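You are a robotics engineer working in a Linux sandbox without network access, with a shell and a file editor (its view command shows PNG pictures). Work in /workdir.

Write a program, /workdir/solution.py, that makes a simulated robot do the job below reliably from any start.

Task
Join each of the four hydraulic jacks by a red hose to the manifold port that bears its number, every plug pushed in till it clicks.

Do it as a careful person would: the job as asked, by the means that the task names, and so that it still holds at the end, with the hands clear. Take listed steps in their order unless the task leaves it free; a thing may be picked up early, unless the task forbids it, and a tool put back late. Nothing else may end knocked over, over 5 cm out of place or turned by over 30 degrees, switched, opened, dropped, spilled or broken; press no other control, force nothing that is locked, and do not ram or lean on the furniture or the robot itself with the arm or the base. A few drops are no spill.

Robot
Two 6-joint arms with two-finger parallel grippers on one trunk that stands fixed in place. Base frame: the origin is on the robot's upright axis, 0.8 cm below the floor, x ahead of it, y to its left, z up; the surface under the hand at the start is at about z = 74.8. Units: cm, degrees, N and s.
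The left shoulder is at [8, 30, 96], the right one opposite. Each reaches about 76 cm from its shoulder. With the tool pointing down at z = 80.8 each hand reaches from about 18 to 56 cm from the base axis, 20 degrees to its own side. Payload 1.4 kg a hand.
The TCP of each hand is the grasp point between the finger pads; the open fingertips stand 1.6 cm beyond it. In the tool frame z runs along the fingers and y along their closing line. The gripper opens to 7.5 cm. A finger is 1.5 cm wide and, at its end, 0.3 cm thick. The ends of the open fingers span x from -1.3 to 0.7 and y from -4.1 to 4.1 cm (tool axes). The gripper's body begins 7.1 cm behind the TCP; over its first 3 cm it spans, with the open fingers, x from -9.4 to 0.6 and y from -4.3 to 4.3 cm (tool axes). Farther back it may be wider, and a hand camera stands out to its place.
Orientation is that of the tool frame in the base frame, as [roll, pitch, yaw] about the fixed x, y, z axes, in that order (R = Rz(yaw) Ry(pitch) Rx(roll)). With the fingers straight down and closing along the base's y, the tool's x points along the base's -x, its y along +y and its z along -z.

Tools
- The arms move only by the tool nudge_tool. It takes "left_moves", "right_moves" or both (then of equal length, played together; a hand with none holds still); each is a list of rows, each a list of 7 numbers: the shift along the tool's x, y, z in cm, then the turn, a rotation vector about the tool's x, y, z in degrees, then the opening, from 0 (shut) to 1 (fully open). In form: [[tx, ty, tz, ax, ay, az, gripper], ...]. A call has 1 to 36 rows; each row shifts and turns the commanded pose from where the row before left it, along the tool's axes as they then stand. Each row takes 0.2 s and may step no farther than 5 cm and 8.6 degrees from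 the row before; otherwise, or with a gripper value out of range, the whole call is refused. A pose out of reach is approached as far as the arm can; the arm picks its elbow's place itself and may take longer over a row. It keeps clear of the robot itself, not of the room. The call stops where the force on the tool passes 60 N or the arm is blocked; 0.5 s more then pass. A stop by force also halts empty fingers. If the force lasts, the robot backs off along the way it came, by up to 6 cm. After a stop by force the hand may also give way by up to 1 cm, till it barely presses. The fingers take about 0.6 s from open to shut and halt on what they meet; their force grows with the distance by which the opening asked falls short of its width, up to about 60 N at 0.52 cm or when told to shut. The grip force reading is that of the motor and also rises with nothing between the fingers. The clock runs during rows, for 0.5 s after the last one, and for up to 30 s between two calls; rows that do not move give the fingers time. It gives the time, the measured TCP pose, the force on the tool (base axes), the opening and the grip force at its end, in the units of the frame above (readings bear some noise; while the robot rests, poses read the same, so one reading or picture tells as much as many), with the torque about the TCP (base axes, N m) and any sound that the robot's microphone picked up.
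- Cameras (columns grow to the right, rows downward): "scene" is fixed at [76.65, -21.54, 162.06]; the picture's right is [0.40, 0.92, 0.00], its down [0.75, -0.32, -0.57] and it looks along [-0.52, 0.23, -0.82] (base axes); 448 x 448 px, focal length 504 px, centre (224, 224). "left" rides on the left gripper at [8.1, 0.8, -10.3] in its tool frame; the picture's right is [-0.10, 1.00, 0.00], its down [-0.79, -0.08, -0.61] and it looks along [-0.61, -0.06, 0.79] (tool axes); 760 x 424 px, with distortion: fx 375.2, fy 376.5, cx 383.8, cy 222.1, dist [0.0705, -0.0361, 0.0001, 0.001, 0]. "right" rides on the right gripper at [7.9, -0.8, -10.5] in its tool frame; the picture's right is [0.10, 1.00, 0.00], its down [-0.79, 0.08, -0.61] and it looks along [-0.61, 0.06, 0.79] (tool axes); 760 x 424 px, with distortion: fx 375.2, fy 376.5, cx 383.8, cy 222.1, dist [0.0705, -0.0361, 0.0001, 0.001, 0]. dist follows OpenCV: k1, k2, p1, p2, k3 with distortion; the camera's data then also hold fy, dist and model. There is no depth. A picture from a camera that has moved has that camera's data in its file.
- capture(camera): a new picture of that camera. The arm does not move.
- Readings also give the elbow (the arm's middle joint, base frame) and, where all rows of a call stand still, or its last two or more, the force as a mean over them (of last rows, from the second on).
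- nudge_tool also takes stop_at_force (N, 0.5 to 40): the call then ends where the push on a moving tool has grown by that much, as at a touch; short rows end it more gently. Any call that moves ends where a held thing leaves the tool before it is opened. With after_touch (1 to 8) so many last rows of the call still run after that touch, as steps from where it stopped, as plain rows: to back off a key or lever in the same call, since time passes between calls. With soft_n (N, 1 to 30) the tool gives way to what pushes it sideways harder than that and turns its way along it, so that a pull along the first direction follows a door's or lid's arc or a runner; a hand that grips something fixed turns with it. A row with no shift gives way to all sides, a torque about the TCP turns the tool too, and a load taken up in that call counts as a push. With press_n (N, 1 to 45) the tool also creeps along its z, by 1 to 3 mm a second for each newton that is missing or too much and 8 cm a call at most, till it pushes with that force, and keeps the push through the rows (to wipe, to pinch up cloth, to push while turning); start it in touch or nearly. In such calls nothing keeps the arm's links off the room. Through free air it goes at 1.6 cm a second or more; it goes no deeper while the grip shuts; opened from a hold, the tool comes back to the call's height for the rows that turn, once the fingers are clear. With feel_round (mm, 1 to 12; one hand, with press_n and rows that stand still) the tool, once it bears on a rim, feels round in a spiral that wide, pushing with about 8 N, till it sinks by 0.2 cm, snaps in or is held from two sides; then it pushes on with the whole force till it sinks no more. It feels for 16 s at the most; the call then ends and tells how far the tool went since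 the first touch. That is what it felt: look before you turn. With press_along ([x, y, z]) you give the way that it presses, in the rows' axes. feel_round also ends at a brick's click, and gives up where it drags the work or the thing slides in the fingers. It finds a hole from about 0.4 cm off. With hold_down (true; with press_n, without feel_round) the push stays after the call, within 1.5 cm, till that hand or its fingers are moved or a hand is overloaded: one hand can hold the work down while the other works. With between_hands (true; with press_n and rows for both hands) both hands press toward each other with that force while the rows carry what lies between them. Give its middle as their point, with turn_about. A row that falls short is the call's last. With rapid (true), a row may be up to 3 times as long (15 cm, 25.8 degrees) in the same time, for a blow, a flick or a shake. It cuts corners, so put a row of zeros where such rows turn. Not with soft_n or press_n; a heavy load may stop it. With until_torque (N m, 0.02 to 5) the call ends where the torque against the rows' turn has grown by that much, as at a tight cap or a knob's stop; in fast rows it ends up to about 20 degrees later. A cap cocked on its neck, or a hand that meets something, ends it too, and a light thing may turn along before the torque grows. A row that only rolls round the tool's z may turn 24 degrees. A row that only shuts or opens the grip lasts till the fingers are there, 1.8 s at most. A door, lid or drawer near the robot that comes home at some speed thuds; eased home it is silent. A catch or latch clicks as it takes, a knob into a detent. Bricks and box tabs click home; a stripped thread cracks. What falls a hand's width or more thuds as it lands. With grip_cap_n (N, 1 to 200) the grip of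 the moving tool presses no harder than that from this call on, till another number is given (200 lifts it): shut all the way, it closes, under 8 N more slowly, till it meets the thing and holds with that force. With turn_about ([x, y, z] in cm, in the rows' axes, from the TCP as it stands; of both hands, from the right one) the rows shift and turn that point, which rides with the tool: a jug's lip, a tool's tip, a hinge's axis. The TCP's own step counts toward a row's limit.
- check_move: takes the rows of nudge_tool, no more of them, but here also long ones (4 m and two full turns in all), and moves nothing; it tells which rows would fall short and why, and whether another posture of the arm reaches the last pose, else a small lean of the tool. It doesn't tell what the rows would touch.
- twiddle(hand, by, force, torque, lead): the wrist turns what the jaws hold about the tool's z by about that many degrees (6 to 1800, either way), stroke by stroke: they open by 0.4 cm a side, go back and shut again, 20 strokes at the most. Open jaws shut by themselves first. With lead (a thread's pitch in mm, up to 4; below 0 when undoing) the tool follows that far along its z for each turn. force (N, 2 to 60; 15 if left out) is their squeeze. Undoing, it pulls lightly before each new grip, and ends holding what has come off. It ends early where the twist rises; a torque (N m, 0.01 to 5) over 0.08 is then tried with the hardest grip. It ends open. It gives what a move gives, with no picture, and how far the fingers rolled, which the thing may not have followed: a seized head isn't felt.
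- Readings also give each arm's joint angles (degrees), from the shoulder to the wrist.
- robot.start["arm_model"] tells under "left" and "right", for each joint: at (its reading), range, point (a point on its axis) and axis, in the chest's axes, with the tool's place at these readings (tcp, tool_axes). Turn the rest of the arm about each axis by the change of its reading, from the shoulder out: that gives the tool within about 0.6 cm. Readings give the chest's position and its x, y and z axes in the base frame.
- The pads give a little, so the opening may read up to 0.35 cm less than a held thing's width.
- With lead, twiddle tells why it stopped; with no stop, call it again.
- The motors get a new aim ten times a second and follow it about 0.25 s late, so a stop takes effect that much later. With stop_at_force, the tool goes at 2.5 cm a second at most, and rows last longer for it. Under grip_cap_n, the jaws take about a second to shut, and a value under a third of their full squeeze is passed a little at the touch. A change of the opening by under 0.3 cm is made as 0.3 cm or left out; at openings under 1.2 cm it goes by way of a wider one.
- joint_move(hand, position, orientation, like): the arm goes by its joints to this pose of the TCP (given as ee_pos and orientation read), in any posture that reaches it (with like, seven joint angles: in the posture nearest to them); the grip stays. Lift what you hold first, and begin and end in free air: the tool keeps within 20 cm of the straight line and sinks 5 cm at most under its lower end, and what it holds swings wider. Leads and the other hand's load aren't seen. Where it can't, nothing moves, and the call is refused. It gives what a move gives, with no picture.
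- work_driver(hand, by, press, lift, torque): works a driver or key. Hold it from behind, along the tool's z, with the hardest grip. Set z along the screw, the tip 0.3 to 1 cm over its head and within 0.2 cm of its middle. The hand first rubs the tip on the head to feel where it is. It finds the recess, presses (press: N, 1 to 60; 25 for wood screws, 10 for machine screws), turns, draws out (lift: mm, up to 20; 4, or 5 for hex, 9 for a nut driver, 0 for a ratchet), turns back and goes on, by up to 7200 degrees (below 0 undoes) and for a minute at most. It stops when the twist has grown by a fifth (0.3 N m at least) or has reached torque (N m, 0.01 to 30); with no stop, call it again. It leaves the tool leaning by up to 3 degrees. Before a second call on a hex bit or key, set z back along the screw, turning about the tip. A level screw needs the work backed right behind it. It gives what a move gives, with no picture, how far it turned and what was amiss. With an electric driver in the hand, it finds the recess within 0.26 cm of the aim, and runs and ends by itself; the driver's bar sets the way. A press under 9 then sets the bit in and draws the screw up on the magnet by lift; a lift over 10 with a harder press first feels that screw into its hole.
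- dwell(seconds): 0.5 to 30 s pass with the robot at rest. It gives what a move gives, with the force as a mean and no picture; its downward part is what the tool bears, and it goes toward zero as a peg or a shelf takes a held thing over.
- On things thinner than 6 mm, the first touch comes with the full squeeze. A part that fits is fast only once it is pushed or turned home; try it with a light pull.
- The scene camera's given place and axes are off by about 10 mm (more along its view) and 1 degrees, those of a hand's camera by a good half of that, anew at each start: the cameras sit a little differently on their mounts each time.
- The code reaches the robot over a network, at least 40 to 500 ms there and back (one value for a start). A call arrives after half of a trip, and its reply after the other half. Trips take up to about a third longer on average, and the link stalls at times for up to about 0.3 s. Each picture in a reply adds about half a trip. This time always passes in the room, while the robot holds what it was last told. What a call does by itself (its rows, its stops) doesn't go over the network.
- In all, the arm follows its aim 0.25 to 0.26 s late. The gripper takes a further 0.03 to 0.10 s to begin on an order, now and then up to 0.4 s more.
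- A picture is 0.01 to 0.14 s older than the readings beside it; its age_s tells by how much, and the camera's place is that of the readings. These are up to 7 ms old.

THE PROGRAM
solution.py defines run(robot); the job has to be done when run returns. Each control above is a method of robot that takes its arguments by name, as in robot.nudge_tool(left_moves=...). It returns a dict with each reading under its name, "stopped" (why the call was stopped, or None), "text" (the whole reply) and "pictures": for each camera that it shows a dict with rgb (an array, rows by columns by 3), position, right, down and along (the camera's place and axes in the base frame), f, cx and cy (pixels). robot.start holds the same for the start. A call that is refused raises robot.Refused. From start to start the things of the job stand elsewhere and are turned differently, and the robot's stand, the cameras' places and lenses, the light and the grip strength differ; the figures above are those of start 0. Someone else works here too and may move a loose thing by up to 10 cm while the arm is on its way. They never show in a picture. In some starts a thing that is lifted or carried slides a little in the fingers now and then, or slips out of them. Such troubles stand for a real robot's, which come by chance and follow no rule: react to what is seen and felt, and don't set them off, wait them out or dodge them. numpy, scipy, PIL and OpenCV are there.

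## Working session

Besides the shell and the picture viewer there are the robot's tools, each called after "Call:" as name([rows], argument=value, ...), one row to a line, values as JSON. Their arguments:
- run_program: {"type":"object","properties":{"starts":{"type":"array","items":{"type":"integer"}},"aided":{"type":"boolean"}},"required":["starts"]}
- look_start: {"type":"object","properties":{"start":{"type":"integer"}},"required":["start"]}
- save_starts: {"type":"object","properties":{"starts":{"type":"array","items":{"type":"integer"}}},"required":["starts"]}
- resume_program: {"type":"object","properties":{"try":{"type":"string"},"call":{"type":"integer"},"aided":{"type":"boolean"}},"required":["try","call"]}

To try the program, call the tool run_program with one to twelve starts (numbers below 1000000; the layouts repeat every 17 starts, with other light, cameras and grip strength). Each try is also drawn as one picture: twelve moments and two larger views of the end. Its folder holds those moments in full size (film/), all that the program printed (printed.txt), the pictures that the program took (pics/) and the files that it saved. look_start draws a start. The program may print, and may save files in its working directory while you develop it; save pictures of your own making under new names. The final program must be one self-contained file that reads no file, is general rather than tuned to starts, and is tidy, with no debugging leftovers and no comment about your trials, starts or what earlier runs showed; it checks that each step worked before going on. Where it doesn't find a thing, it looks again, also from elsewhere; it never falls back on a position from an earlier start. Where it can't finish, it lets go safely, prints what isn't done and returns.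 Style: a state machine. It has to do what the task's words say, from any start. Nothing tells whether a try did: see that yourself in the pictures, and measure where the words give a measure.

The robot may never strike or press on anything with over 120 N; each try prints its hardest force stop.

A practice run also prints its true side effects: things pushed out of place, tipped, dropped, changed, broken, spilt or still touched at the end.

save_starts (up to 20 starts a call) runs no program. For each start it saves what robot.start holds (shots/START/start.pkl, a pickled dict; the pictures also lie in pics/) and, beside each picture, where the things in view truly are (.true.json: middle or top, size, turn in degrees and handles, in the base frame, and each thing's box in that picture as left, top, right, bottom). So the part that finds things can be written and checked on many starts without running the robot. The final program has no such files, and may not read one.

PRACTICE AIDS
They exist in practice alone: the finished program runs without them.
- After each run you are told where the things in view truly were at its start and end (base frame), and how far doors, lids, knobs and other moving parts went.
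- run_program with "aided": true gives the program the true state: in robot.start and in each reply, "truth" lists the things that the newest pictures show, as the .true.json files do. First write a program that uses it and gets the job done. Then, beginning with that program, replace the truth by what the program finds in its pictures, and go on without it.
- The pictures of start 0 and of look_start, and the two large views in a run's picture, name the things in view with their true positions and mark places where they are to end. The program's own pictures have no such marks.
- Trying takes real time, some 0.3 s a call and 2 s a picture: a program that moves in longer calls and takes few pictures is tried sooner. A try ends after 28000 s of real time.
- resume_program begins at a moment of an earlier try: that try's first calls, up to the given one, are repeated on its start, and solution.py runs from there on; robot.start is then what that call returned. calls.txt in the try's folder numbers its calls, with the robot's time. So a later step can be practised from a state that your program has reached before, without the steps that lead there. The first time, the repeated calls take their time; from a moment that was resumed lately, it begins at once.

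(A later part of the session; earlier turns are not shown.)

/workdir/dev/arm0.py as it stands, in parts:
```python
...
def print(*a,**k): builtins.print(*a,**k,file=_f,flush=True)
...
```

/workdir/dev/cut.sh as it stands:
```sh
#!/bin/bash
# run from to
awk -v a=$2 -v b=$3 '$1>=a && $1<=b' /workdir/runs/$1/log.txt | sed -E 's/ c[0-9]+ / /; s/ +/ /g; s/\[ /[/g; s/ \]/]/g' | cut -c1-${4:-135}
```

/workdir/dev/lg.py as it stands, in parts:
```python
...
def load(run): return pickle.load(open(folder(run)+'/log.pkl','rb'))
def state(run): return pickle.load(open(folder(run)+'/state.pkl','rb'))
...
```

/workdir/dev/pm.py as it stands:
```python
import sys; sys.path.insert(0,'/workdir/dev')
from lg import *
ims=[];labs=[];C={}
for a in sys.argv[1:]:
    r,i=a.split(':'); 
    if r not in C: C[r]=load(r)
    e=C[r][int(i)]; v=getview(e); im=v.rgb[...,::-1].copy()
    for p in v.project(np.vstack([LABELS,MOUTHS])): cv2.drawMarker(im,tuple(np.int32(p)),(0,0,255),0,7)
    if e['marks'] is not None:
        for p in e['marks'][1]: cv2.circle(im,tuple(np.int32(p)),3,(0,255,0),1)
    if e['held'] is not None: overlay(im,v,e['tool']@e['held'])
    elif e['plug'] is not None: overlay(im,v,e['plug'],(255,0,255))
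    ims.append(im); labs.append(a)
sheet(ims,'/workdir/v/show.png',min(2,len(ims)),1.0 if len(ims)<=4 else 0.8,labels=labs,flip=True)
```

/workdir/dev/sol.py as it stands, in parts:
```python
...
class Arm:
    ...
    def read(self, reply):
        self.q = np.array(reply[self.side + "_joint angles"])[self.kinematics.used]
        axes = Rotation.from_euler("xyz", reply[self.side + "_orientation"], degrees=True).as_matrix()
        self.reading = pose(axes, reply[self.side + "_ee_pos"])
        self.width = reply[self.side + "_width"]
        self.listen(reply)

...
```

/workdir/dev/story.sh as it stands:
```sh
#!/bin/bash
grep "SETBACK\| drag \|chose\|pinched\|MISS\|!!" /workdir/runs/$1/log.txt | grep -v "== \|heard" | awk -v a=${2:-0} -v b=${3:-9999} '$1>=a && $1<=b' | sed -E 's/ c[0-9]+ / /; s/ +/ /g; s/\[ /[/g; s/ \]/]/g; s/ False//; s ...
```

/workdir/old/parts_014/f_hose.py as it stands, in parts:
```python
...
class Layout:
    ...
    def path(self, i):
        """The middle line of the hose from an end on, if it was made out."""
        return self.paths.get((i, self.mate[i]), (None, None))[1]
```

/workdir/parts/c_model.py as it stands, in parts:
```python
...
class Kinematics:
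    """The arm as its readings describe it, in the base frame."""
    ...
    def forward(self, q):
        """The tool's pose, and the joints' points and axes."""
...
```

View /workdir/v/show.png

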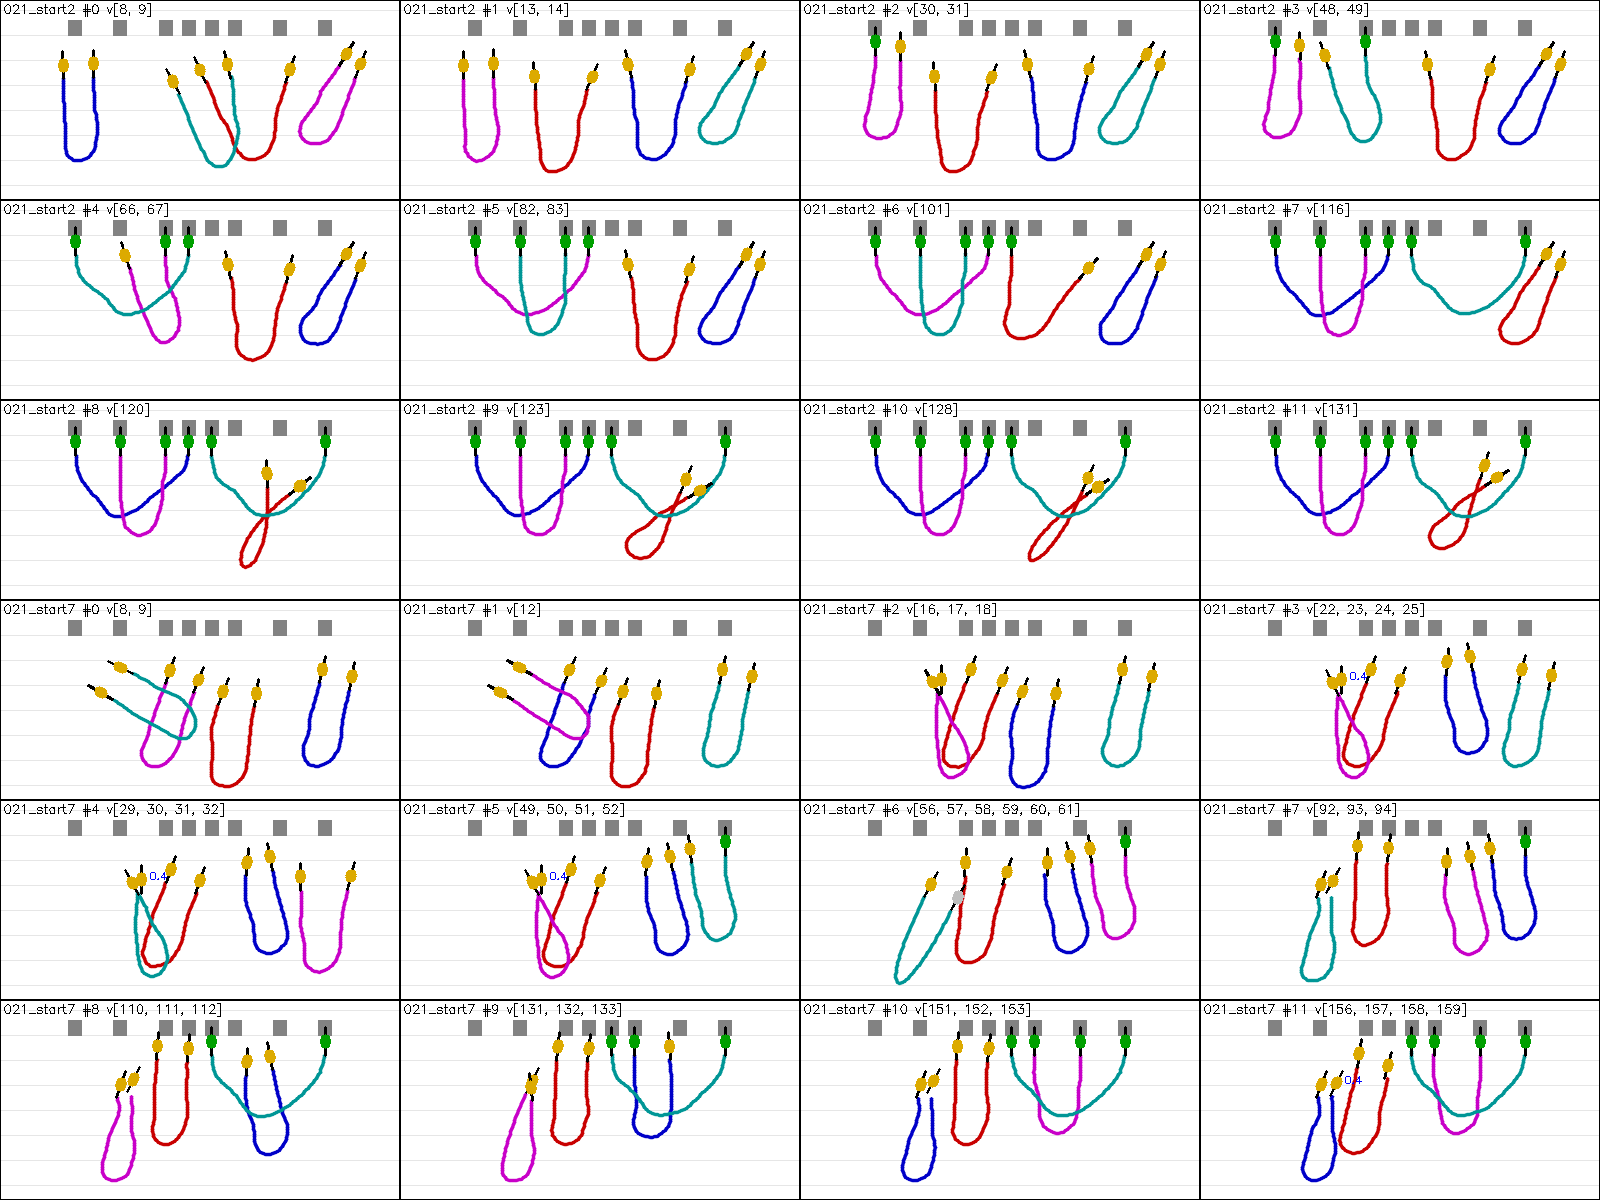

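```bash
cd /workdir && bash dev/cut.sh 021_start7 75 92 170; echo; bash dev/cut.sh 021_start7 125 142 200; echo; bash dev/cut.sh 021_start7 500 556 190; python dev/pm.py 021_start7:11 021_start7:15 021_start7:76 021_start7:77 021_start7:91 021_start7:171
```

```text
 79 v10 lying q 0.95 5 [-8.77 0.22 -3.9] [-0.27 0.51 -18.62]
 81 v11 lying q 0.95 8 [-8.74 0.22 -3.91] [-0.51 0.48 -18.94]
 81 v11 miss [-0.21 -0.02]
 84 v11 down [0.12 0.03 0.27]
 87 v11 !! right ['stopped in row 6 (right hand): the held thing left the tool; the commanded pose is now the'] F [0.1, -0.4, -0.5]
 87 v11 == recover right 3
 91 v11 SETBACK the plug slipped out of the fingers
 91 v11 == survey right 3

 126 v15 held q 0.79 n 2 tip [-10.6 6.46 -0.58] ang [0.91 -0.43 58.23] H [1.32 0.01 -0.85] tilt 29.7 w 2.11
 126 v15 == lay left 1
 134 v15 down [1.34 -0.56 1.57]
 135 v15 down [1.36 -0.58 1.5]
 136 v15 down [1.39 -0.6 1.53]
 137 v15 !! left ['stopped in row 1 (left hand): the force on the tool passed its limit at 60 N (the readings'] F [0.3, 0.4, 0.0]
 139 v15 == survey left 1

 500 v63 lying q 0.95 5 [-7.21 -1.5 -3.9] [-0.48 0.78 -17.33]
 500 v63 miss [0.09 0.03]
 502 v63 down [0.05 0.07 0.28]
 506 v64 held q 0.84 n 5 tip [-5.1 -4.88 -1.05] ang [-0.49 0.18 -17.21] H [1.34 0.01 -0.9] tilt 29.9 w 2.11
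 506 v64 == carry right 3
 509 v65 held q 0.91 n 7 tip [-2.74 0.11 2.39] ang [0.18 0.01 0.27] H [1.16 0.01 -0.84] tilt 29.8 w 2.11
 509 v65 == align right 3
 511 v66 held q 0.89 n 5 tip [-1.86 0.11 0.29] ang [-0.01 -0.82 0.06] H [1.19 0.01 -0.85] tilt 29.4 w 2.11
 512 v67 held q 0.96 n 5 tip [-0.96 -0.12 -0.09] ang [-0.01 -0.26 -0.2] H [1.21 0.01 -0.86] tilt 29.3 w 2.11
 514 v68 held q 0.98 n 5 tip [-0.38 0.04 -0.02] ang [0.53 0.19 0.14] H [1.14 0.01 -0.83] tilt 29.8 w 2.11
 514 v68 == push right 3
 515 v69 held q 0.94 n 5 tip [0.17 0.04 0.08] ang [0.26 0.49 0.34] H [1.09 0. -0.81] tilt 29.9 w 2.11
 516 v70 held q 0.89 n 5 tip [0.25 0.03 0.05] ang [-0.06 0.75 0.52] H [1.12 0. -0.82] tilt 30.0 w 2.11
 518 v70 push 3 () kept 3 click 0 trim [0. 0. 0.]
 518 v71 held q 0.91 n 5 tip [0.33 0.03 0.07] ang [-0.21 0.45 0.43] H [1.08 0. -0.8] tilt 29.9 w 2.11
 519 v71 push 7 () kept 7 click 0 trim [0. -0.26 -0.25]
 519 v72 held q 0.89 n 5 tip [0.71 -0.04 0.21] ang [-0.72 -2.05 -0.58] H [1.12 -0.01 -0.8] tilt 27.8 w 2.11
 520 v72 push 11 () kept 11 click 0 trim [0. 0.36 -0.16]
 520 v73 held q 0.87 n 5 tip [1.03 -0.05 0.1] ang [-1.71 -0.55 -0.69] H [1.16 -0.01 -0.83] tilt 29.0 w 2.11
 522 v73 push 15 () kept 15 click 0 trim [0. 0.72 0.1]
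 522 v74 held q 0.87 n 5 tip [1.11 -0.02 0.06] ang [-1.9 0.14 -0.05] H [1.14 -0.01 -0.83] tilt 29.4 w 2.11
 523 v74 push 19 () kept 19 click 0 trim [0. 0.8 0.11]
 523 v75 held q 0.89 n 5 tip [1.38 -0. -0.04] ang [-1.71 1.45 -0.03] H [1.17 0. -0.84] tilt 30.7 w 2.11
 524 v75 push 19 (28,) kept 19 click 0 trim [0. 0.38 0.19]
 524 v76 held q 0.87 n 5 tip [1.54 -0.01 -0.06] ang [-1.46 1.84 -0.3] H [1.17 0. -0.85] tilt 30.6 w 2.11
 526 v76 push 19 (34,) kept 19 click 0 trim [0. -0.53 0.39]
 526 v77 held q 0.87 n 5 tip [1.58 0.01 -0.09] ang [-1.89 2.21 -0.19] H [1.22 0. -0.87] tilt 30.6 w 2.11
 527 v77 !! right ['stopped in row 3 (right hand): the arm was blocked; the commanded pose is now the measured'] F [-4.6, -1.7, -3.1]
 527 v77 push 19 (33, 33) kept 0 click 0 trim [0. -1.74 0.56]
 527 v78 held q 0.87 n 5 tip [1.54 -0. -0.09] ang [-0.44 3.01 -0.09] H [1.19 0. -0.86] tilt 30.3 w 2.11
 529 v78 push 3 () kept 3 click 0 trim [0. 0. 0.]
 529 v79 held q 0.87 n 5 tip [1.55 0. -0.04] ang [-1.87 -0.43 0.37] H [1.18 -0. -0.86] tilt 30.0 w 2.11
 530 v79 push 7 () kept 7 click 0 trim [0. 0.15 -0.22]
 530 v80 held q 0.91 n 5 tip [1.53 -0. -0.01] ang [-1.9 -0.83 0.27] H [1.15 0. -0.86] tilt 29.7 w 2.11
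 531 v80 push 11 () kept 11 click 0 trim [0. 0.5 -0.42]
 531 v81 held q 0.91 n 5 tip [1.55 0. -0.03] ang [-1.77 -0.66 0.38] H [1.18 0. -0.86] tilt 29.8 w 2.11
 533 v81 push 15 () kept 15 click 0 trim [0. 0.85 -0.65]
 533 v82 held q 0.87 n 5 tip [1.53 0. -0.03] ang [-2.02 -0.25 0.38] H [1.16 0. -0.85] tilt 30.2 w 2.11
 534 v82 push 19 () kept 19 click 0 trim [0. 1.09 -0.88]
 534 v83 held q 0.89 n 5 tip [1.53 0. -0.02] ang [-2.01 -0.47 0.36] H [1.16 0. -0.86] tilt 29.9 w 2.11
 535 v83 !! right ['stopped in row 4 (right hand): the arm was blocked; the commanded pose is now the measured'] F [-5.2, 0.8, -0.4]
 535 v83 push 19 (39, 39) kept 0 click 0 trim [0. 1.32 -1.11]
 535 v84 held q 0.94 n 5 tip [1.49 0. -0.06] ang [0.54 2.42 0.05] H [1.16 0. -0.85] tilt 31.1 w 2.11
 537 v84 push 3 () kept 3 click 0 trim [0. 0. 0.]
 537 v85 held q 0.91 n 5 tip [1.55 0. -0.05] ang [-2.73 -0.18 0.49] H [1.22 0. -0.86] tilt 31.2 w 2.11
 538 v85 push 7 () kept 7 click 0 trim [0. 0.32 -0.29]
 538 v86 held q 0.89 n 5 tip [1.53 0.01 -0.05] ang [-2.75 -0.08 0.5] H [1.19 0. -0.84] tilt 31.3 w 2.11
 539 v86 push 11 () kept 11 click 0 trim [0. 0.51 -0.58]
 539 v87 held q 0.87 n 5 tip [1.53 0. -0.04] ang [-2.97 -0.2 0.49] H [1.19 0. -0.85] tilt 31.1 w 2.11
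 540 v87 push 15 () kept 15 click 0 trim [0. 0.64 -0.9]
 540 v88 held q 0.85 n 5 tip [1.54 0. -0.03] ang [-3.55 -0.46 0.61] H [1.2 -0. -0.85] tilt 31.1 w 2.11
 542 v88 push 19 () kept 19 click 0 trim [0. 0.91 -1.29]
 542 v89 held q 0.89 n 5 tip [1.54 0.01 -0.03] ang [-3.65 -0.46 0.68] H [1.19 0. -0.85] tilt 31.1 w 2.11
 543 v89 !! right ['stopped in row 4 (right hand): the arm was blocked; the commanded pose is now the measured'] F [-6.5, -1.7, 1.2]
 543 v89 push 19 (45, 45) kept 0 click 0 trim [0. 1.18 -1.69]
 544 v90 held q 0.91 n 5 tip [1.51 -0.01 -0.04] ang [-2.12 1.19 0.81] H [1.2 0. -0.86] tilt 31.8 w 2.11
 546 v91 held q 0.86 n 5 tip [1.49 -0.01 -0.] ang [3.86 -1.49 -0.83] H [1.26 -0. -0.82] tilt 35.3 w 2.11
 549 v91 == recover right 3
 552 v91 !! right ['stopped in row 3 (right hand): the force on the tool passed its limit at 71 N (the reading'] F [-1.5, -0.6, 1.7]
 556 v91 !! right ['heard: pop', 'stopped in row 12 (right hand): the arm was blocked; the commanded pose is now the measure'] F [-2.0, -0.4, 0.0]
```

View /workdir/v/show.png

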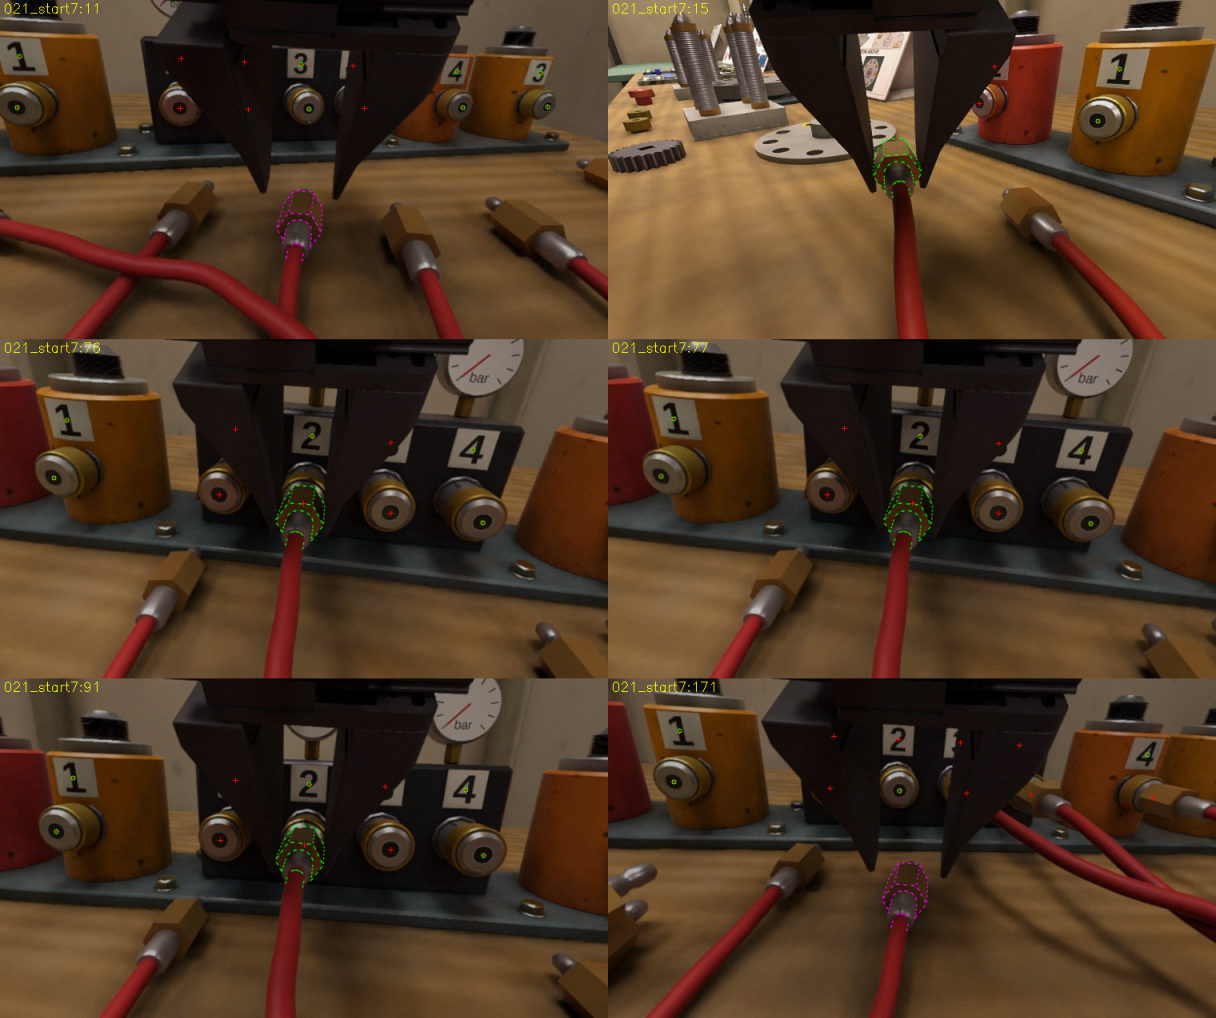

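```bash
cd /workdir && grep -h "heard" runs/02[01]_*/log.txt runs/019*/log.txt | sed -E "s/.*'(heard[^']*)'.*/\1/" | sort | uniq -c; grep -H "heard" runs/02[01]_*/log.txt | grep -v "heard: click'\|heard: snap'" | cut -c1-170; grep "seated 3\|== inspect" runs/021_start8/log.txt | cut -c1-150; bash dev/story.sh 021_start8 500 800; grep "force on the tool" runs/021_start2/log.txt | cut -c1-140
python - <<'E'
import re,glob,collections,numpy as np
D=collections.defaultdict(list); S=[]; rel=[]
for f in glob.glob('/workdir/runs/02[01]_*/log.txt'):
    L=open(f).read().split('\n')
    for i,l in enumerate(L):
        m=re.search(r'push (\d+) (\(.*\)) kept (\d+) click 0',l)
        if m and 'held q' in L[i+1] and not('021_start7' in f and 520<float(l.split()[0])<560):
            D[m[1]+m[2]].append(float(re.search(r'tip \[ *(\S+)',L[i+1])[1]))
        m=re.search(r'seated \d q (\S+) \d+ \[ *(\S+)',l)
        if m and float(m[1])>0.65: S.append(float(m[2]))
for k,v in D.items(): print(k,len(v),np.percentile(v,[0,5,25,50,75,95,100]).round(2))
print('seated',len(S),np.percentile(S,[0,1,5,25,50,75,95,100]).round(2))
E
```

```text
      2 heard: pop
    202 heard: snap
runs/021_start7/log.txt:  556 c343 v91    !! right ['heard: pop', 'stopped in row 12 (right hand): the arm was blocked; the commanded pose is now the measure'] F [-2.0, -
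runs/021_start8/log.txt:  687 c536 v188    !! left ['heard: pop'] F [2.4, 0.8, 0.0]
  204 c145 v46    seated 3 q 0.71 11 [ 1.51  0.02 -0.05] [ 2.89  1.71 -0.64] False
  760 c605 v216 == inspect left 1
  764 c609 v218    seated 3 q 0.37 5 [ 2.26 -0.28 -0.14] [ 4.58  5.58 -5.27] True
  843 c684 v250    seated 3 q 0.92 5 [ 1.47 -0.03 -0.02] [ 3.37  1.6  -0.71] False
  843 c684 v250 == inspect left 3
  848 c688 v252    seated 3 q 0.92 5 [ 1.57 -0.07 -0.06] [ 2.88  0.96 -1.  ] False
 510 v136 chose [-3.94 -17.2 -3.91] -25 for 6 (0, 30) 1
 554 v151 chose [-8.22 16.02 -3.9] 45 for 2 (0, 30) 0
 595 v166 MISS 2
 627 v181 chose [-5.14 -0.48 -3.84] -72 for 1 (24, 30) 127
 627 v181 drag left [-10.07 10.91 -3.29] [180. 30. 114.] to [-11.98 9.81 -3.29] [0. 0. -24.]
 651 v184 pinched 0.0
 660 v185 chose [-4.55 0.59 -3.94] -45 for 1 (-12, 30) 139
 660 v185 drag left [-7.39 4.1 -3.29] [-180. 30. 139.] to [-13.21 0.77 -3.29] [0. 0. -30.]
 684 v188 pinched 0.62
 696 v189 chose [-9.88 -2.65 -3.81] -78 for 1 (0, 30) 9
 738 v205 MISS 1
 773 v220 SB a plug has come out
 778 v221 chose [-11.39 3.66 -3.84] -55 for 3 (-12, 30) 7
  811 c574 v171    !! right ['stopped in row 6 (right hand): the force on the tool passed its limit at 65 N (the reading'] F [4.3, 2.0, -3.3
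  814 c576 v172    !! right ['stopped in row 9 (right hand): the force on the tool passed its limit at 62 N (the reading'] F [1.4, 2.8, -4.2
3() 195 [-0.79 -0.03  0.33  0.47  0.55  0.82  4.  ]
7() 194 [-0.1  -0.02  0.54  0.79  1.03  1.26  4.  ]
11() 172 [0.03 0.2  1.01 1.1  1.18 1.3  4.06]
15() 155 [0.22 1.01 1.11 1.18 1.25 1.39 4.65]
19() 132 [0.8  1.09 1.19 1.25 1.32 1.47 4.61]
19(28,) 34 [1.16 1.24 1.32 1.38 1.45 1.59 4.58]
19(34,) 1 [2.6 2.6 2.6 2.6 2.6 2.6 2.6]
19(33, 33) 1 [3.24 3.24 3.24 3.24 3.24 3.24 3.24]
seated 291 [1.37 1.41 1.48 1.55 1.6  1.64 1.7  1.75]
```

```bash
cd /workdir && python dev/lay.py 021_start8:0,2,3,4,5,6,7,8,9,10,11,12 021_start9:0,1,2,3,4,5,6,7,8,9,10,11
```

```text
Traceback (most recent call last):
  File "/workdir/dev/lay.py", line 25, in <module>
    if sl: Y=[Y[int(k)] for k in sl.split(',')]
              ~^^^^^^^^
IndexError: list index out of range
```

View /workdir/v/show.png

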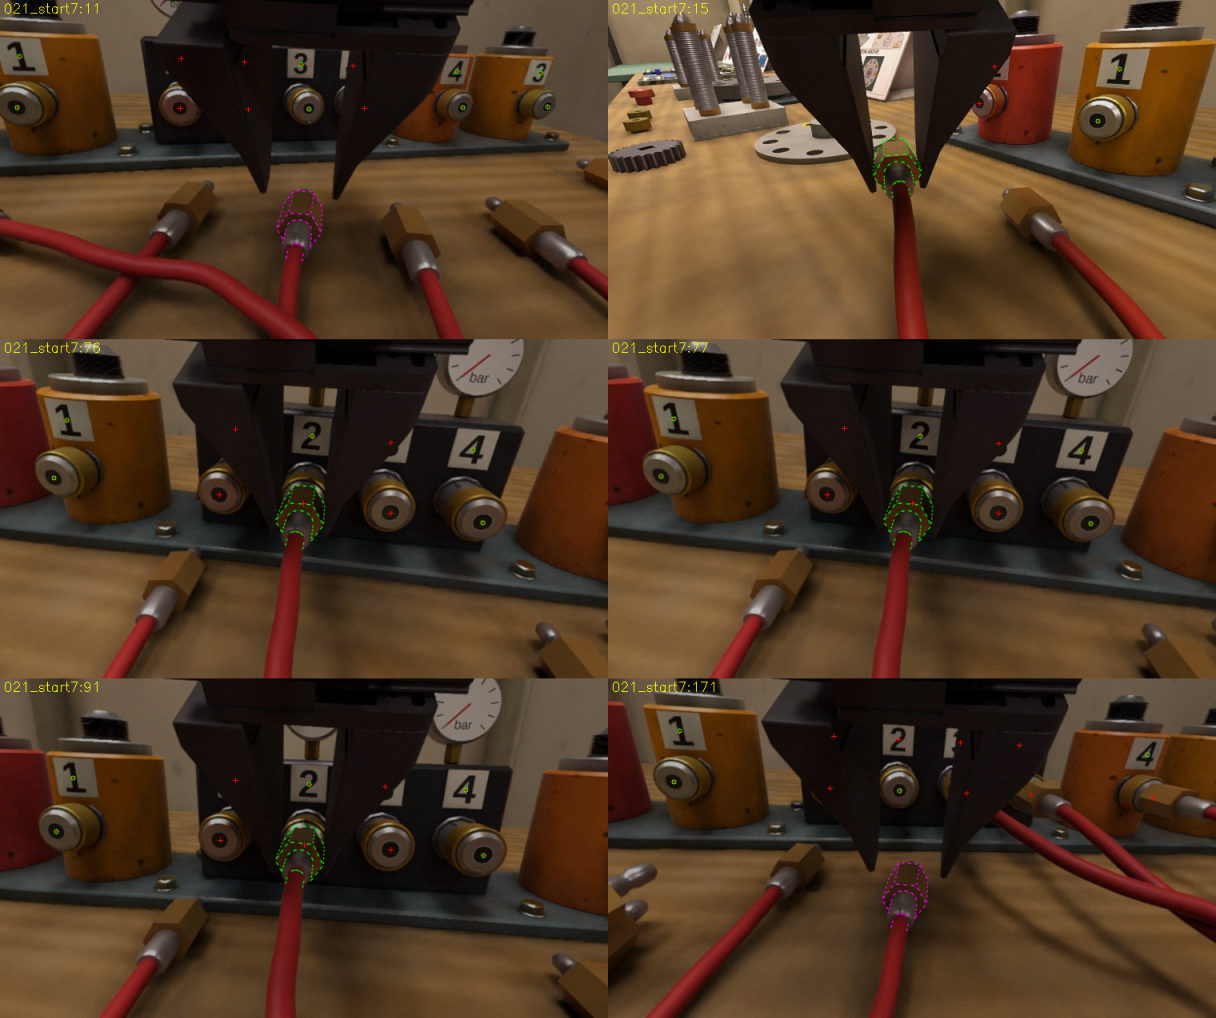

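```bash
cd /workdir && sed -i 's/if sl: Y=\[Y\[int(k)\] for k in sl.split(.,.)\]/if sl: Y=[Y[int(k)] for k in sl.split(",") if int(k)<len(Y)]/' dev/lay.py && python dev/lay.py 021_start8:2,3,7,8,9,10,11,12 021_start9:0,1,5,6,7,8,9,10 021_start10:2,3,4,5,6,7,8,9 ; grep -H "held q" runs/02[01]*/log.txt | grep -E "tip \[ ?[2-9]\." | cut -d: -f1 | uniq -c; bash dev/cut.sh 021_start0 965 1000 150
```

```text
     27 runs/020_start16/log.txt
 966 v178 down [-0.11 -0.09 0.17]
 969 v179 held q 0.85 n 2 tip [-8.99 -13.54 -0.56] ang [0.24 -1.23 -53.52] H [1.39 0.02 -0.89] tilt 28.8 w 2.13
 969 v179 == carry right 5
 973 v180 held q 0.94 n 6 tip [-2.61 -0.31 2.27] ang [-0.9 -0.06 -0.44] H [1.3 0.01 -0.86] tilt 29.2 w 2.13
 973 v180 == align right 5
 975 v181 held q 0.94 n 4 tip [-2.1 0.23 -0.11] ang [-0.38 0.28 0.55] H [1.33 0.01 -0.87] tilt 29.4 w 2.09
 976 v182 held q 0.96 n 5 tip [-1.06 -0.12 -0.31] ang [0.29 0.38 0.13] H [1.39 0.01 -0.89] tilt 29.2 w 2.09
 978 v183 held q 0.98 n 5 tip [-0.76 -0.12 -0.24] ang [-0.34 0.36 0.3] H [1.34 0. -0.87] tilt 29.4 w 2.09
 979 v184 held q 0.96 n 5 tip [-0.71 -0.16 -0.22] ang [-0.16 0.09 0.07] H [1.31 0. -0.86] tilt 29.4 w 2.09
 980 v185 held q 0.98 n 5 tip [-0.68 -0.1 -0.25] ang [0.09 -0.01 0.05] H [1.31 0. -0.86] tilt 29.4 w 2.09
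 981 v186 held q 0.98 n 5 tip [-0.67 -0.12 -0.26] ang [-0.2 -0.04 -0.02] H [1.32 0.01 -0.86] tilt 29.4 w 2.09
 983 v187 held q 0.98 n 5 tip [-0.68 -0.13 -0.29] ang [-0.11 0.08 0.14] H [1.31 0. -0.86] tilt 29.5 w 2.09
 984 v188 held q 0.96 n 5 tip [-0.67 -0.13 -0.29] ang [-0.06 0.02 0.11] H [1.32 0. -0.86] tilt 29.4 w 2.09
 984 v188 == push right 5
 985 v189 held q 0.98 n 5 tip [-0.19 -0.18 -0.41] ang [0.43 0.15 -0.11] H [1.33 0. -0.87] tilt 29.4 w 2.09
 987 v190 held q 0.98 n 5 tip [-0.11 -0.14 -0.48] ang [0.03 0.21 0.35] H [1.31 0. -0.86] tilt 29.5 w 2.09
 988 v191 held q 0.98 n 5 tip [-0.04 -0.17 -0.51] ang [0.27 -0.08 0.12] H [1.31 0. -0.86] tilt 29.5 w 2.09
 989 v191 push 3 () kept 3 click 0 trim [0. 0. 0.]
 989 v192 held q 0.98 n 5 tip [-0.03 -0.15 -0.54] ang [0.24 0.21 0.19] H [1.32 -0. -0.86] tilt 29.9 w 2.09
 990 v192 push 7 () kept 7 click 0 trim [0. -0.02 -0.01]
 990 v193 held q 0.98 n 5 tip [-0.03 -0.17 -0.53] ang [0.37 -0.02 -0.35] H [1.32 0. -0.86] tilt 29.6 w 2.09
 992 v194 held q 0.96 n 6 tip [-0.22 -0.39 -1.03] ang [-0.34 -0.09 -0.65] H [1.38 0.01 -0.89] tilt 29.5 w 2.09
 994 v195 held q 0.96 n 5 tip [-1.32 -0.5 -0.03] ang [0.06 -1.73 -0.88] H [1.38 0.01 -0.89] tilt 29.3 w 2.09
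 995 v196 held q 0.98 n 5 tip [-1.63 0.18 0.18] ang [-0.32 -0.86 0.34] H [1.37 0. -0.89] tilt 29.2 w 2.09
 995 v196 MISS 5
 995 v196 == align right 5
 996 v197 held q 0.98 n 5 tip [-1.72 0.11 0.] ang [-0.4 -0.15 0.33] H [1.44 0.01 -0.92] tilt 29.1 w 2.09
 998 v198 held q 0.94 n 5 tip [-1.19 0.14 -0.03] ang [-0.8 0.17 0.07] H [1.35 0. -0.88] tilt 29.2 w 2.09
 999 v199 held q 0.96 n 5 tip [-0.61 0.01 -0.13] ang [-0.15 0.35 0.09] H [1.38 0.01 -0.89] tilt 29.2 w 2.09
 1000 v200 held q 0.98 n 5 tip [-0.41 -0.02 -0.06] ang [-0.1 0.03 0.02] H [1.34 0. -0.87] tilt 29.4 w 2.09
 1000 v200 == push right 5
```

View /workdir/v/show.png

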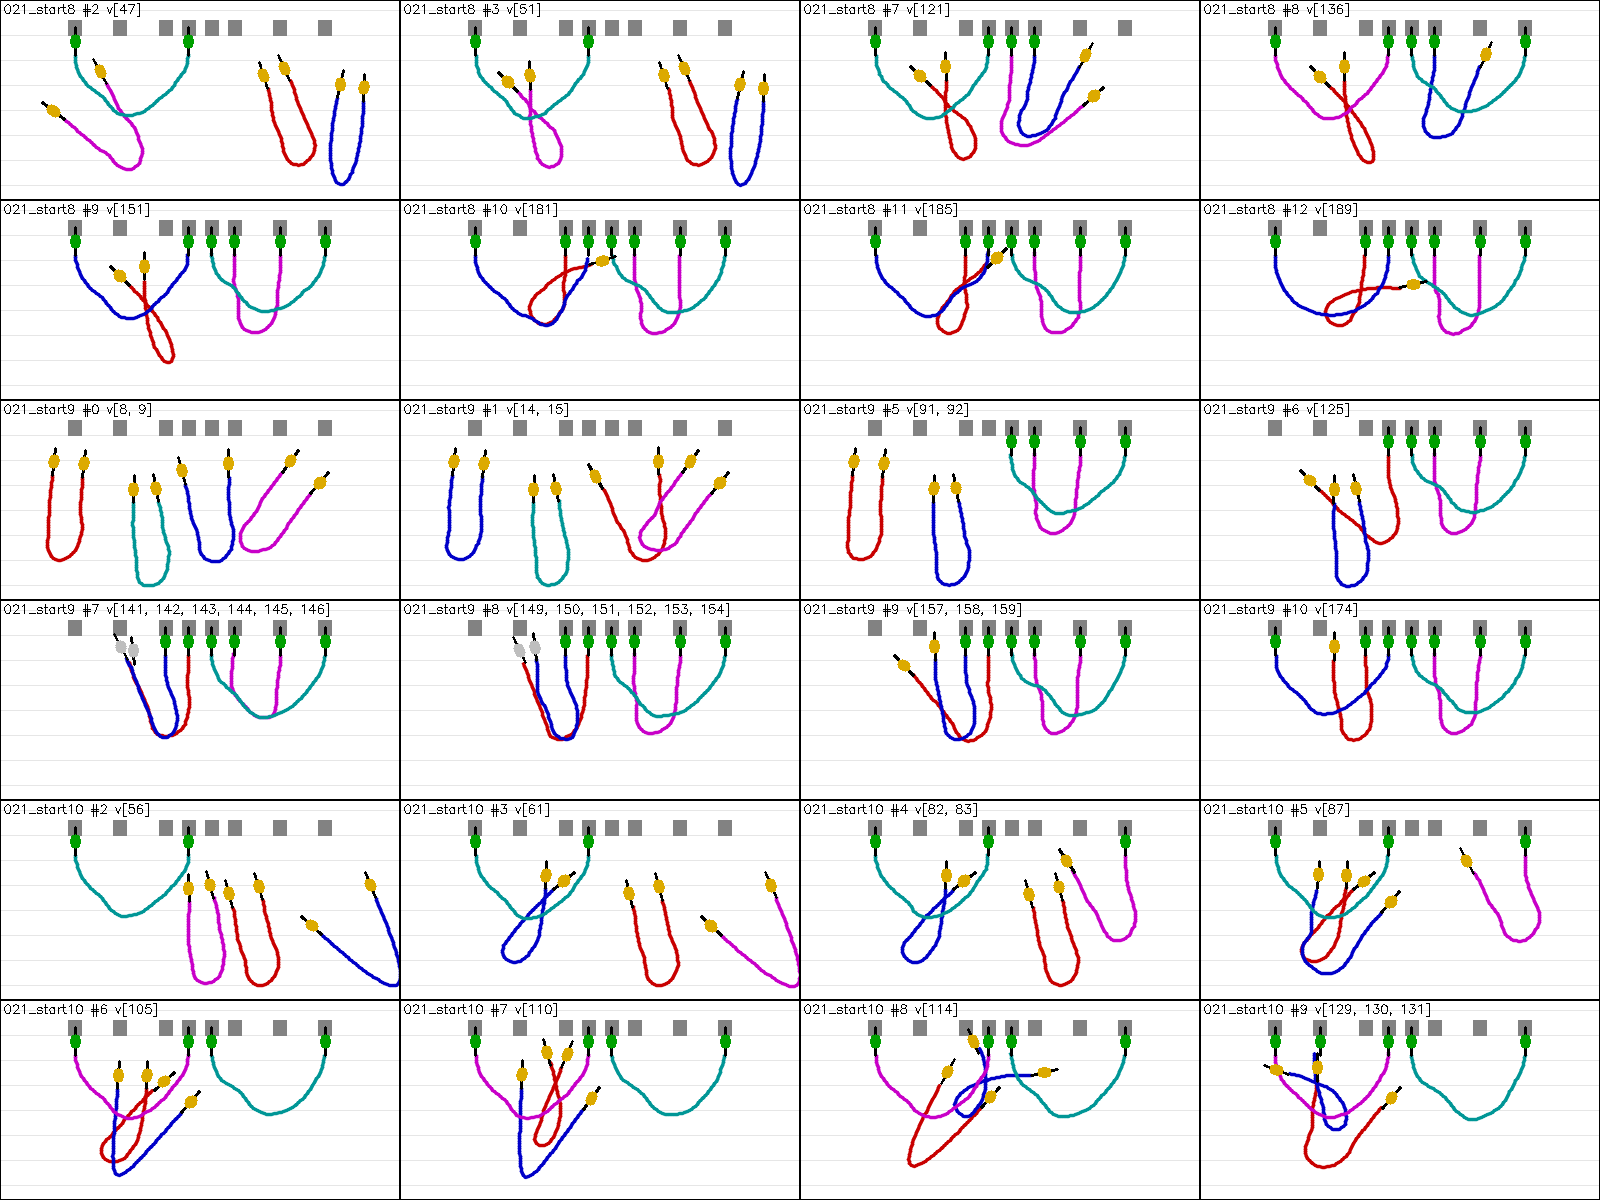

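```bash
cd /workdir && grep -rh "would meet" runs/021_start0/calls.txt | head -3 | cut -c1-400; sed -n 1,75p parts/c_model.py; python - <<'E'
import sys,re,glob; sys.path.insert(0,'/workdir/dev')
from lg import *
for f in sorted(glob.glob('/workdir/runs/02[01]_*/log.txt')):
    L=open(f).read().split('\n'); hits=[i for i,l in enumerate(L) if 'would me' in l]
    if not hits: continue
    r=f.split('/')[-2]; V=load(r); S=state(r)
    for i in hits:
        v=int(re.search(r' v(\d+)',L[i])[1])+1
        if 'lying' not in L[i+1] or v>=len(V): continue
        e=V[v]; K=Kinematics(S['start'],e['side']); T,pts,ax=K.forward(e['q'])
        print(r,e['side'][0],'tcp',e['reading'][:3,3].round(1),'cam',e['given'][:3,3].round(1),'wrist',pts[3].round(1),pts[4].round(1),'elbow',pts[2].round(0),'q',e['q'].round(0))
E
```

```text
# ---------------------------------------------------------------- arm model and its calibration

FULL_WIDTH = 7.5
# A finger's outline as its camera sees it: tool x, distance outward from the pad, tool z.
FINGER = np.array([[0.62, 2.06, -4.33], [0.61, 0.75, -1.16], [0.61, 0.26, 1.61], [0.52, 0, 1.6], [-0.5, 0, 1.56],
                   [-3.9, 0.05, -2.1]])


def on_finger(points, side, width):
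    return (np.asarray(points, float) + EY * width / 2) * [1, side, 1]


def finger_edges(width):
    """Points on both fingers' outlines and the outlines' directions there, in the tool frame."""
    points, tangents = [], []
    for side in (-1, 1):
        corners = on_finger(FINGER, side, width)
        for a, b, count in zip(corners, corners[1:], (8, 8, 2, 3, 12)):
            points.append(a + np.outer((np.arange(count) + 0.5) / count, b - a))
            tangents.append(np.tile(side * unit(b - a), (count, 1)))
    return np.vstack(points), np.vstack(tangents)


def edge_normals(view, points, tangents, T=None):
    pixels = view.project(points, T)
    along = unit(view.project(points + 0.02 * tangents, T) - pixels)
    return pixels, np.stack([-along[..., 1], along[..., 0]], -1)


def mask_fingers(view, seat, width, margin):
    """Marks the part of a hand's picture that its own gripper hides."""
    root = [0.5, 0, -7.5]
    faces = ([[0.5, 2.6, -7.5], [0.5, 2.6, -5.3], *FINGER[:4], root], [*FINGER[3:], [-9, 0, -5.5], [-9, 0, -7.5], root],
             [[0.5, 2.6, -5.9], [0.5, -3.7, -5.9], [0.5, -3.7, -7.5], [0.5, 2.6, -7.5]])
    hidden = np.zeros_like(view.clear)
    for side, face in itertools.product((-1, 1), faces):
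        corners = on_finger(face, side, width)
        rim = np.vstack([np.linspace(a, b, 6) for a, b in zip(corners, np.roll(corners, -1, 0))])
        cv2.fillPoly(hidden, [np.rint(view.project(rim, seat)).astype(np.int32)], 1)
    view.clear = 1 - cv2.dilate(hidden, cv2.getStructuringElement(cv2.MORPH_ELLIPSE, (2 * margin + 1,) * 2))


class Kinematics:
    """The arm as its readings describe it, in the base frame."""

    def __init__(self, start, side):
        model = start["arm_model"][side]
        self.used = [i for i, axis in enumerate(model["axis"]) if np.linalg.norm(axis) > 0.5]
        chest = pose(np.array(start["chest axes"]).T, start["chest position"])
        self.home = np.array(model["at"])[self.used]
        self.limits = np.array(model["range"])[self.used]
        self.points = apply(chest, np.array(model["point"])[self.used])
        self.axes = unit(np.array(model["axis"])[self.used] @ chest[:3, :3].T)
        self.tool = chest @ pose(Rotation.from_matrix(np.array(model["tool_axes"]).T).as_matrix(), model["tcp"])

    def forward(self, q):
        """The tool's pose, and the joints' points and axes."""
        T = np.eye(4)
        points, axes = [], []
        for point, axis, angle in zip(self.points, self.axes, q - self.home):
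            points.append(apply(T, point))
            axes.append(T[:3, :3] @ axis)
            R = rot(axis * angle)
            T = T @ pose(R, point - R @ point)
        return T @ self.tool, np.array(points), np.array(axes)

    def toward(self, target, q):
        """The joints' step from some angles toward a pose, and how far off that pose is."""
        T, points, axes = self.forward(q)
        error = np.r_[target[:3, 3] - T[:3, 3], 20 * np.radians(rotvec(target[:3, :3] @ T[:3, :3].T))]
        J = np.vstack([np.cross(axes, T[:3, 3] - points).T, 20 * axes.T])
        return np.degrees(np.linalg.solve(J.T @ J + 0.3 * np.eye(len(q)), J.T @ error)), np.linalg.norm(error)

    def inverse(self, target, q):
020_start10 l tcp [ 29.9 -10.7  79.6] cam [ 19.4 -15.7  85.7] wrist [ 26.4 -10.9 104. ] [ 28.3 -14.7  96.7] elbow [ 16.  10. 113.] q [ 64.  50.  75.  53. 116.  96.]
020_start16 l tcp [34.9  7.6 78.8] cam [23.3  5.  84.3] wrist [ 29.3   8.3 102.6] [33.6  4.3 96.7] elbow [ 16.  21. 120.] q [ 43.  26. 121.  16. 114.  57.]
021_start0 l tcp [25.9 -0.8 81.3] cam [14.2  1.6 86.4] wrist [ 20.7   2.6 105. ] [23.6 -2.8 99.3] elbow [ 11.  20. 121.] q [ 62.  21. 122.  18. 112.  52.]
021_start0 l tcp [25.8 -0.7 81.5] cam [13.9  1.6 86.5] wrist [ 20.4   2.7 105. ] [23.3 -2.8 99.4] elbow [ 11.  20. 121.] q [ 62.  20. 122.  18. 112.  52.]
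021_start0 l tcp [31.1 -0.3 80.6] cam [19.1  0.9 85.7] wrist [ 25.4   2.5 104.2] [29.  -2.5 98.6] elbow [ 14.  19. 120.] q [ 55.  26. 115.  19. 112.  50.]
021_start0 l tcp [27.1  1.7 81.5] cam [15.6  5.4 86.5] wrist [ 21.4   5.9 104.9] [25.   0.3 99.7] elbow [ 11.  22. 121.] q [ 57.  16. 128.  12. 108.  41.]
021_start13 r tcp [ 30.7 -29.9  81. ] cam [ 19.  -26.2  85.6] wrist [ 22.  -28.9 103.9] [ 29.1 -28.4  99.5] elbow [  5. -30. 122.] q [  4.  -7. 158.  -1. 102.  23.]
021_start16 l tcp [28.1 14.3 81.1] cam [16.3 15.  86.6] wrist [ 21.8  16.5 104.6] [26.8 12.3 99.3] elbow [  8.  28. 122.] q [ 40.   2. 147.   8. 107.  38.]
021_start16 l tcp [28.1 14.3 81.1] cam [16.3 15.  86.6] wrist [ 21.9  16.5 104.6] [26.8 12.3 99.3] elbow [  8.  28. 122.] q [ 40.   2. 147.   8. 107.  38.]
021_start16 l tcp [28.1 14.3 81.1] cam [16.3 15.  86.6] wrist [ 21.9  16.5 104.6] [26.8 12.3 99.3] elbow [  8.  28. 122.] q [ 40.   2. 147.   8. 107.  38.]
021_start16 l tcp [28.1 14.3 81.1] cam [16.3 15.  86.6] wrist [ 21.9  16.5 104.6] [26.8 12.3 99.3] elbow [  8.  28. 122.] q [ 40.   2. 147.   8. 107.  38.]
021_start16 l tcp [28.1 14.3 81.1] cam [16.3 15.  86.6] wrist [ 21.9  16.5 104.6] [26.8 12.3 99.3] elbow [  8.  28. 122.] q [ 40.   2. 147.   8. 107.  38.]
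021_start16 l tcp [30.5 16.4 80.5] cam [18.7 17.6 86. ] wrist [ 23.7  18.7 103.9] [29.4 15.  98.9] elbow [  9.  28. 122.] q [ 33.   4. 147.   3. 103.  28.]
021_start16 l tcp [30.5 16.4 80.4] cam [18.7 17.6 85.9] wrist [ 23.7  18.7 103.8] [29.4 15.  98.9] elbow [  9.  28. 122.] q [ 33.   4. 147.   3. 103.  28.]
021_start16 l tcp [30.5 16.4 80.4] cam [18.7 17.6 85.9] wrist [ 23.7  18.7 103.8] [29.4 15.  98.9] elbow [  9.  28. 122.] q [ 33.   4. 147.   3. 103.  28.]
021_start16 l tcp [30.5 16.4 80.4] cam [18.7 17.6 85.9] wrist [ 23.7  18.7 103.8] [29.4 15.  98.9] elbow [  9.  28. 122.] q [ 33.   4. 147.   3. 103.  28.]
021_start16 l tcp [30.5 16.4 80.4] cam [18.7 17.6 85.9] wrist [ 23.7  18.7 103.8] [29.4 15.  98.9] elbow [  9.  28. 122.] q [ 33.   4. 147.   3. 103.  28.]
021_start16 l tcp [26.6 17.4 81.1] cam [15.3 20.9 86.6] wrist [ 19.9  20.7 104.4] [25.6 16.9 99.7] elbow [  5.  31. 122.] q [ 34.  -7. 156.   4.  98.  19.]
021_start16 l tcp [26.6 17.4 81.1] cam [15.2 20.9 86.6] wrist [ 19.8  20.7 104.4] [25.6 16.9 99.6] elbow [  5.  31. 122.] q [ 34.  -7. 156.   4.  98.  19.]
021_start16 l tcp [26.6 17.4 81.1] cam [15.2 20.9 86.6] wrist [ 19.8  20.7 104.4] [25.6 16.9 99.6] elbow [  5.  31. 122.] q [ 34.  -7. 156.   4.  98.  19.]
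021_start16 l tcp [26.6 17.4 81.1] cam [15.2 20.9 86.6] wrist [ 19.8  20.7 104.4] [25.6 16.9 99.6] elbow [  5.  31. 122.] q [ 34.  -7. 156.   4.  98.  19.]
021_start16 l tcp [26.6 17.4 81.1] cam [15.2 20.9 86.6] wrist [ 19.8  20.7 104.4] [25.6 16.9 99.6] elbow [  5.  31. 122.] q [ 34.  -7. 156.   4.  98.  19.]
021_start2 r tcp [ 29.  -13.4  80.2] cam [18.9 -6.9 85.4] wrist [ 25.6 -10.7 104.2] [28.7 -7.6 97. ] elbow [ 12. -24. 121.] q [ 45.  16. 131.  30. 119.  78.]
```

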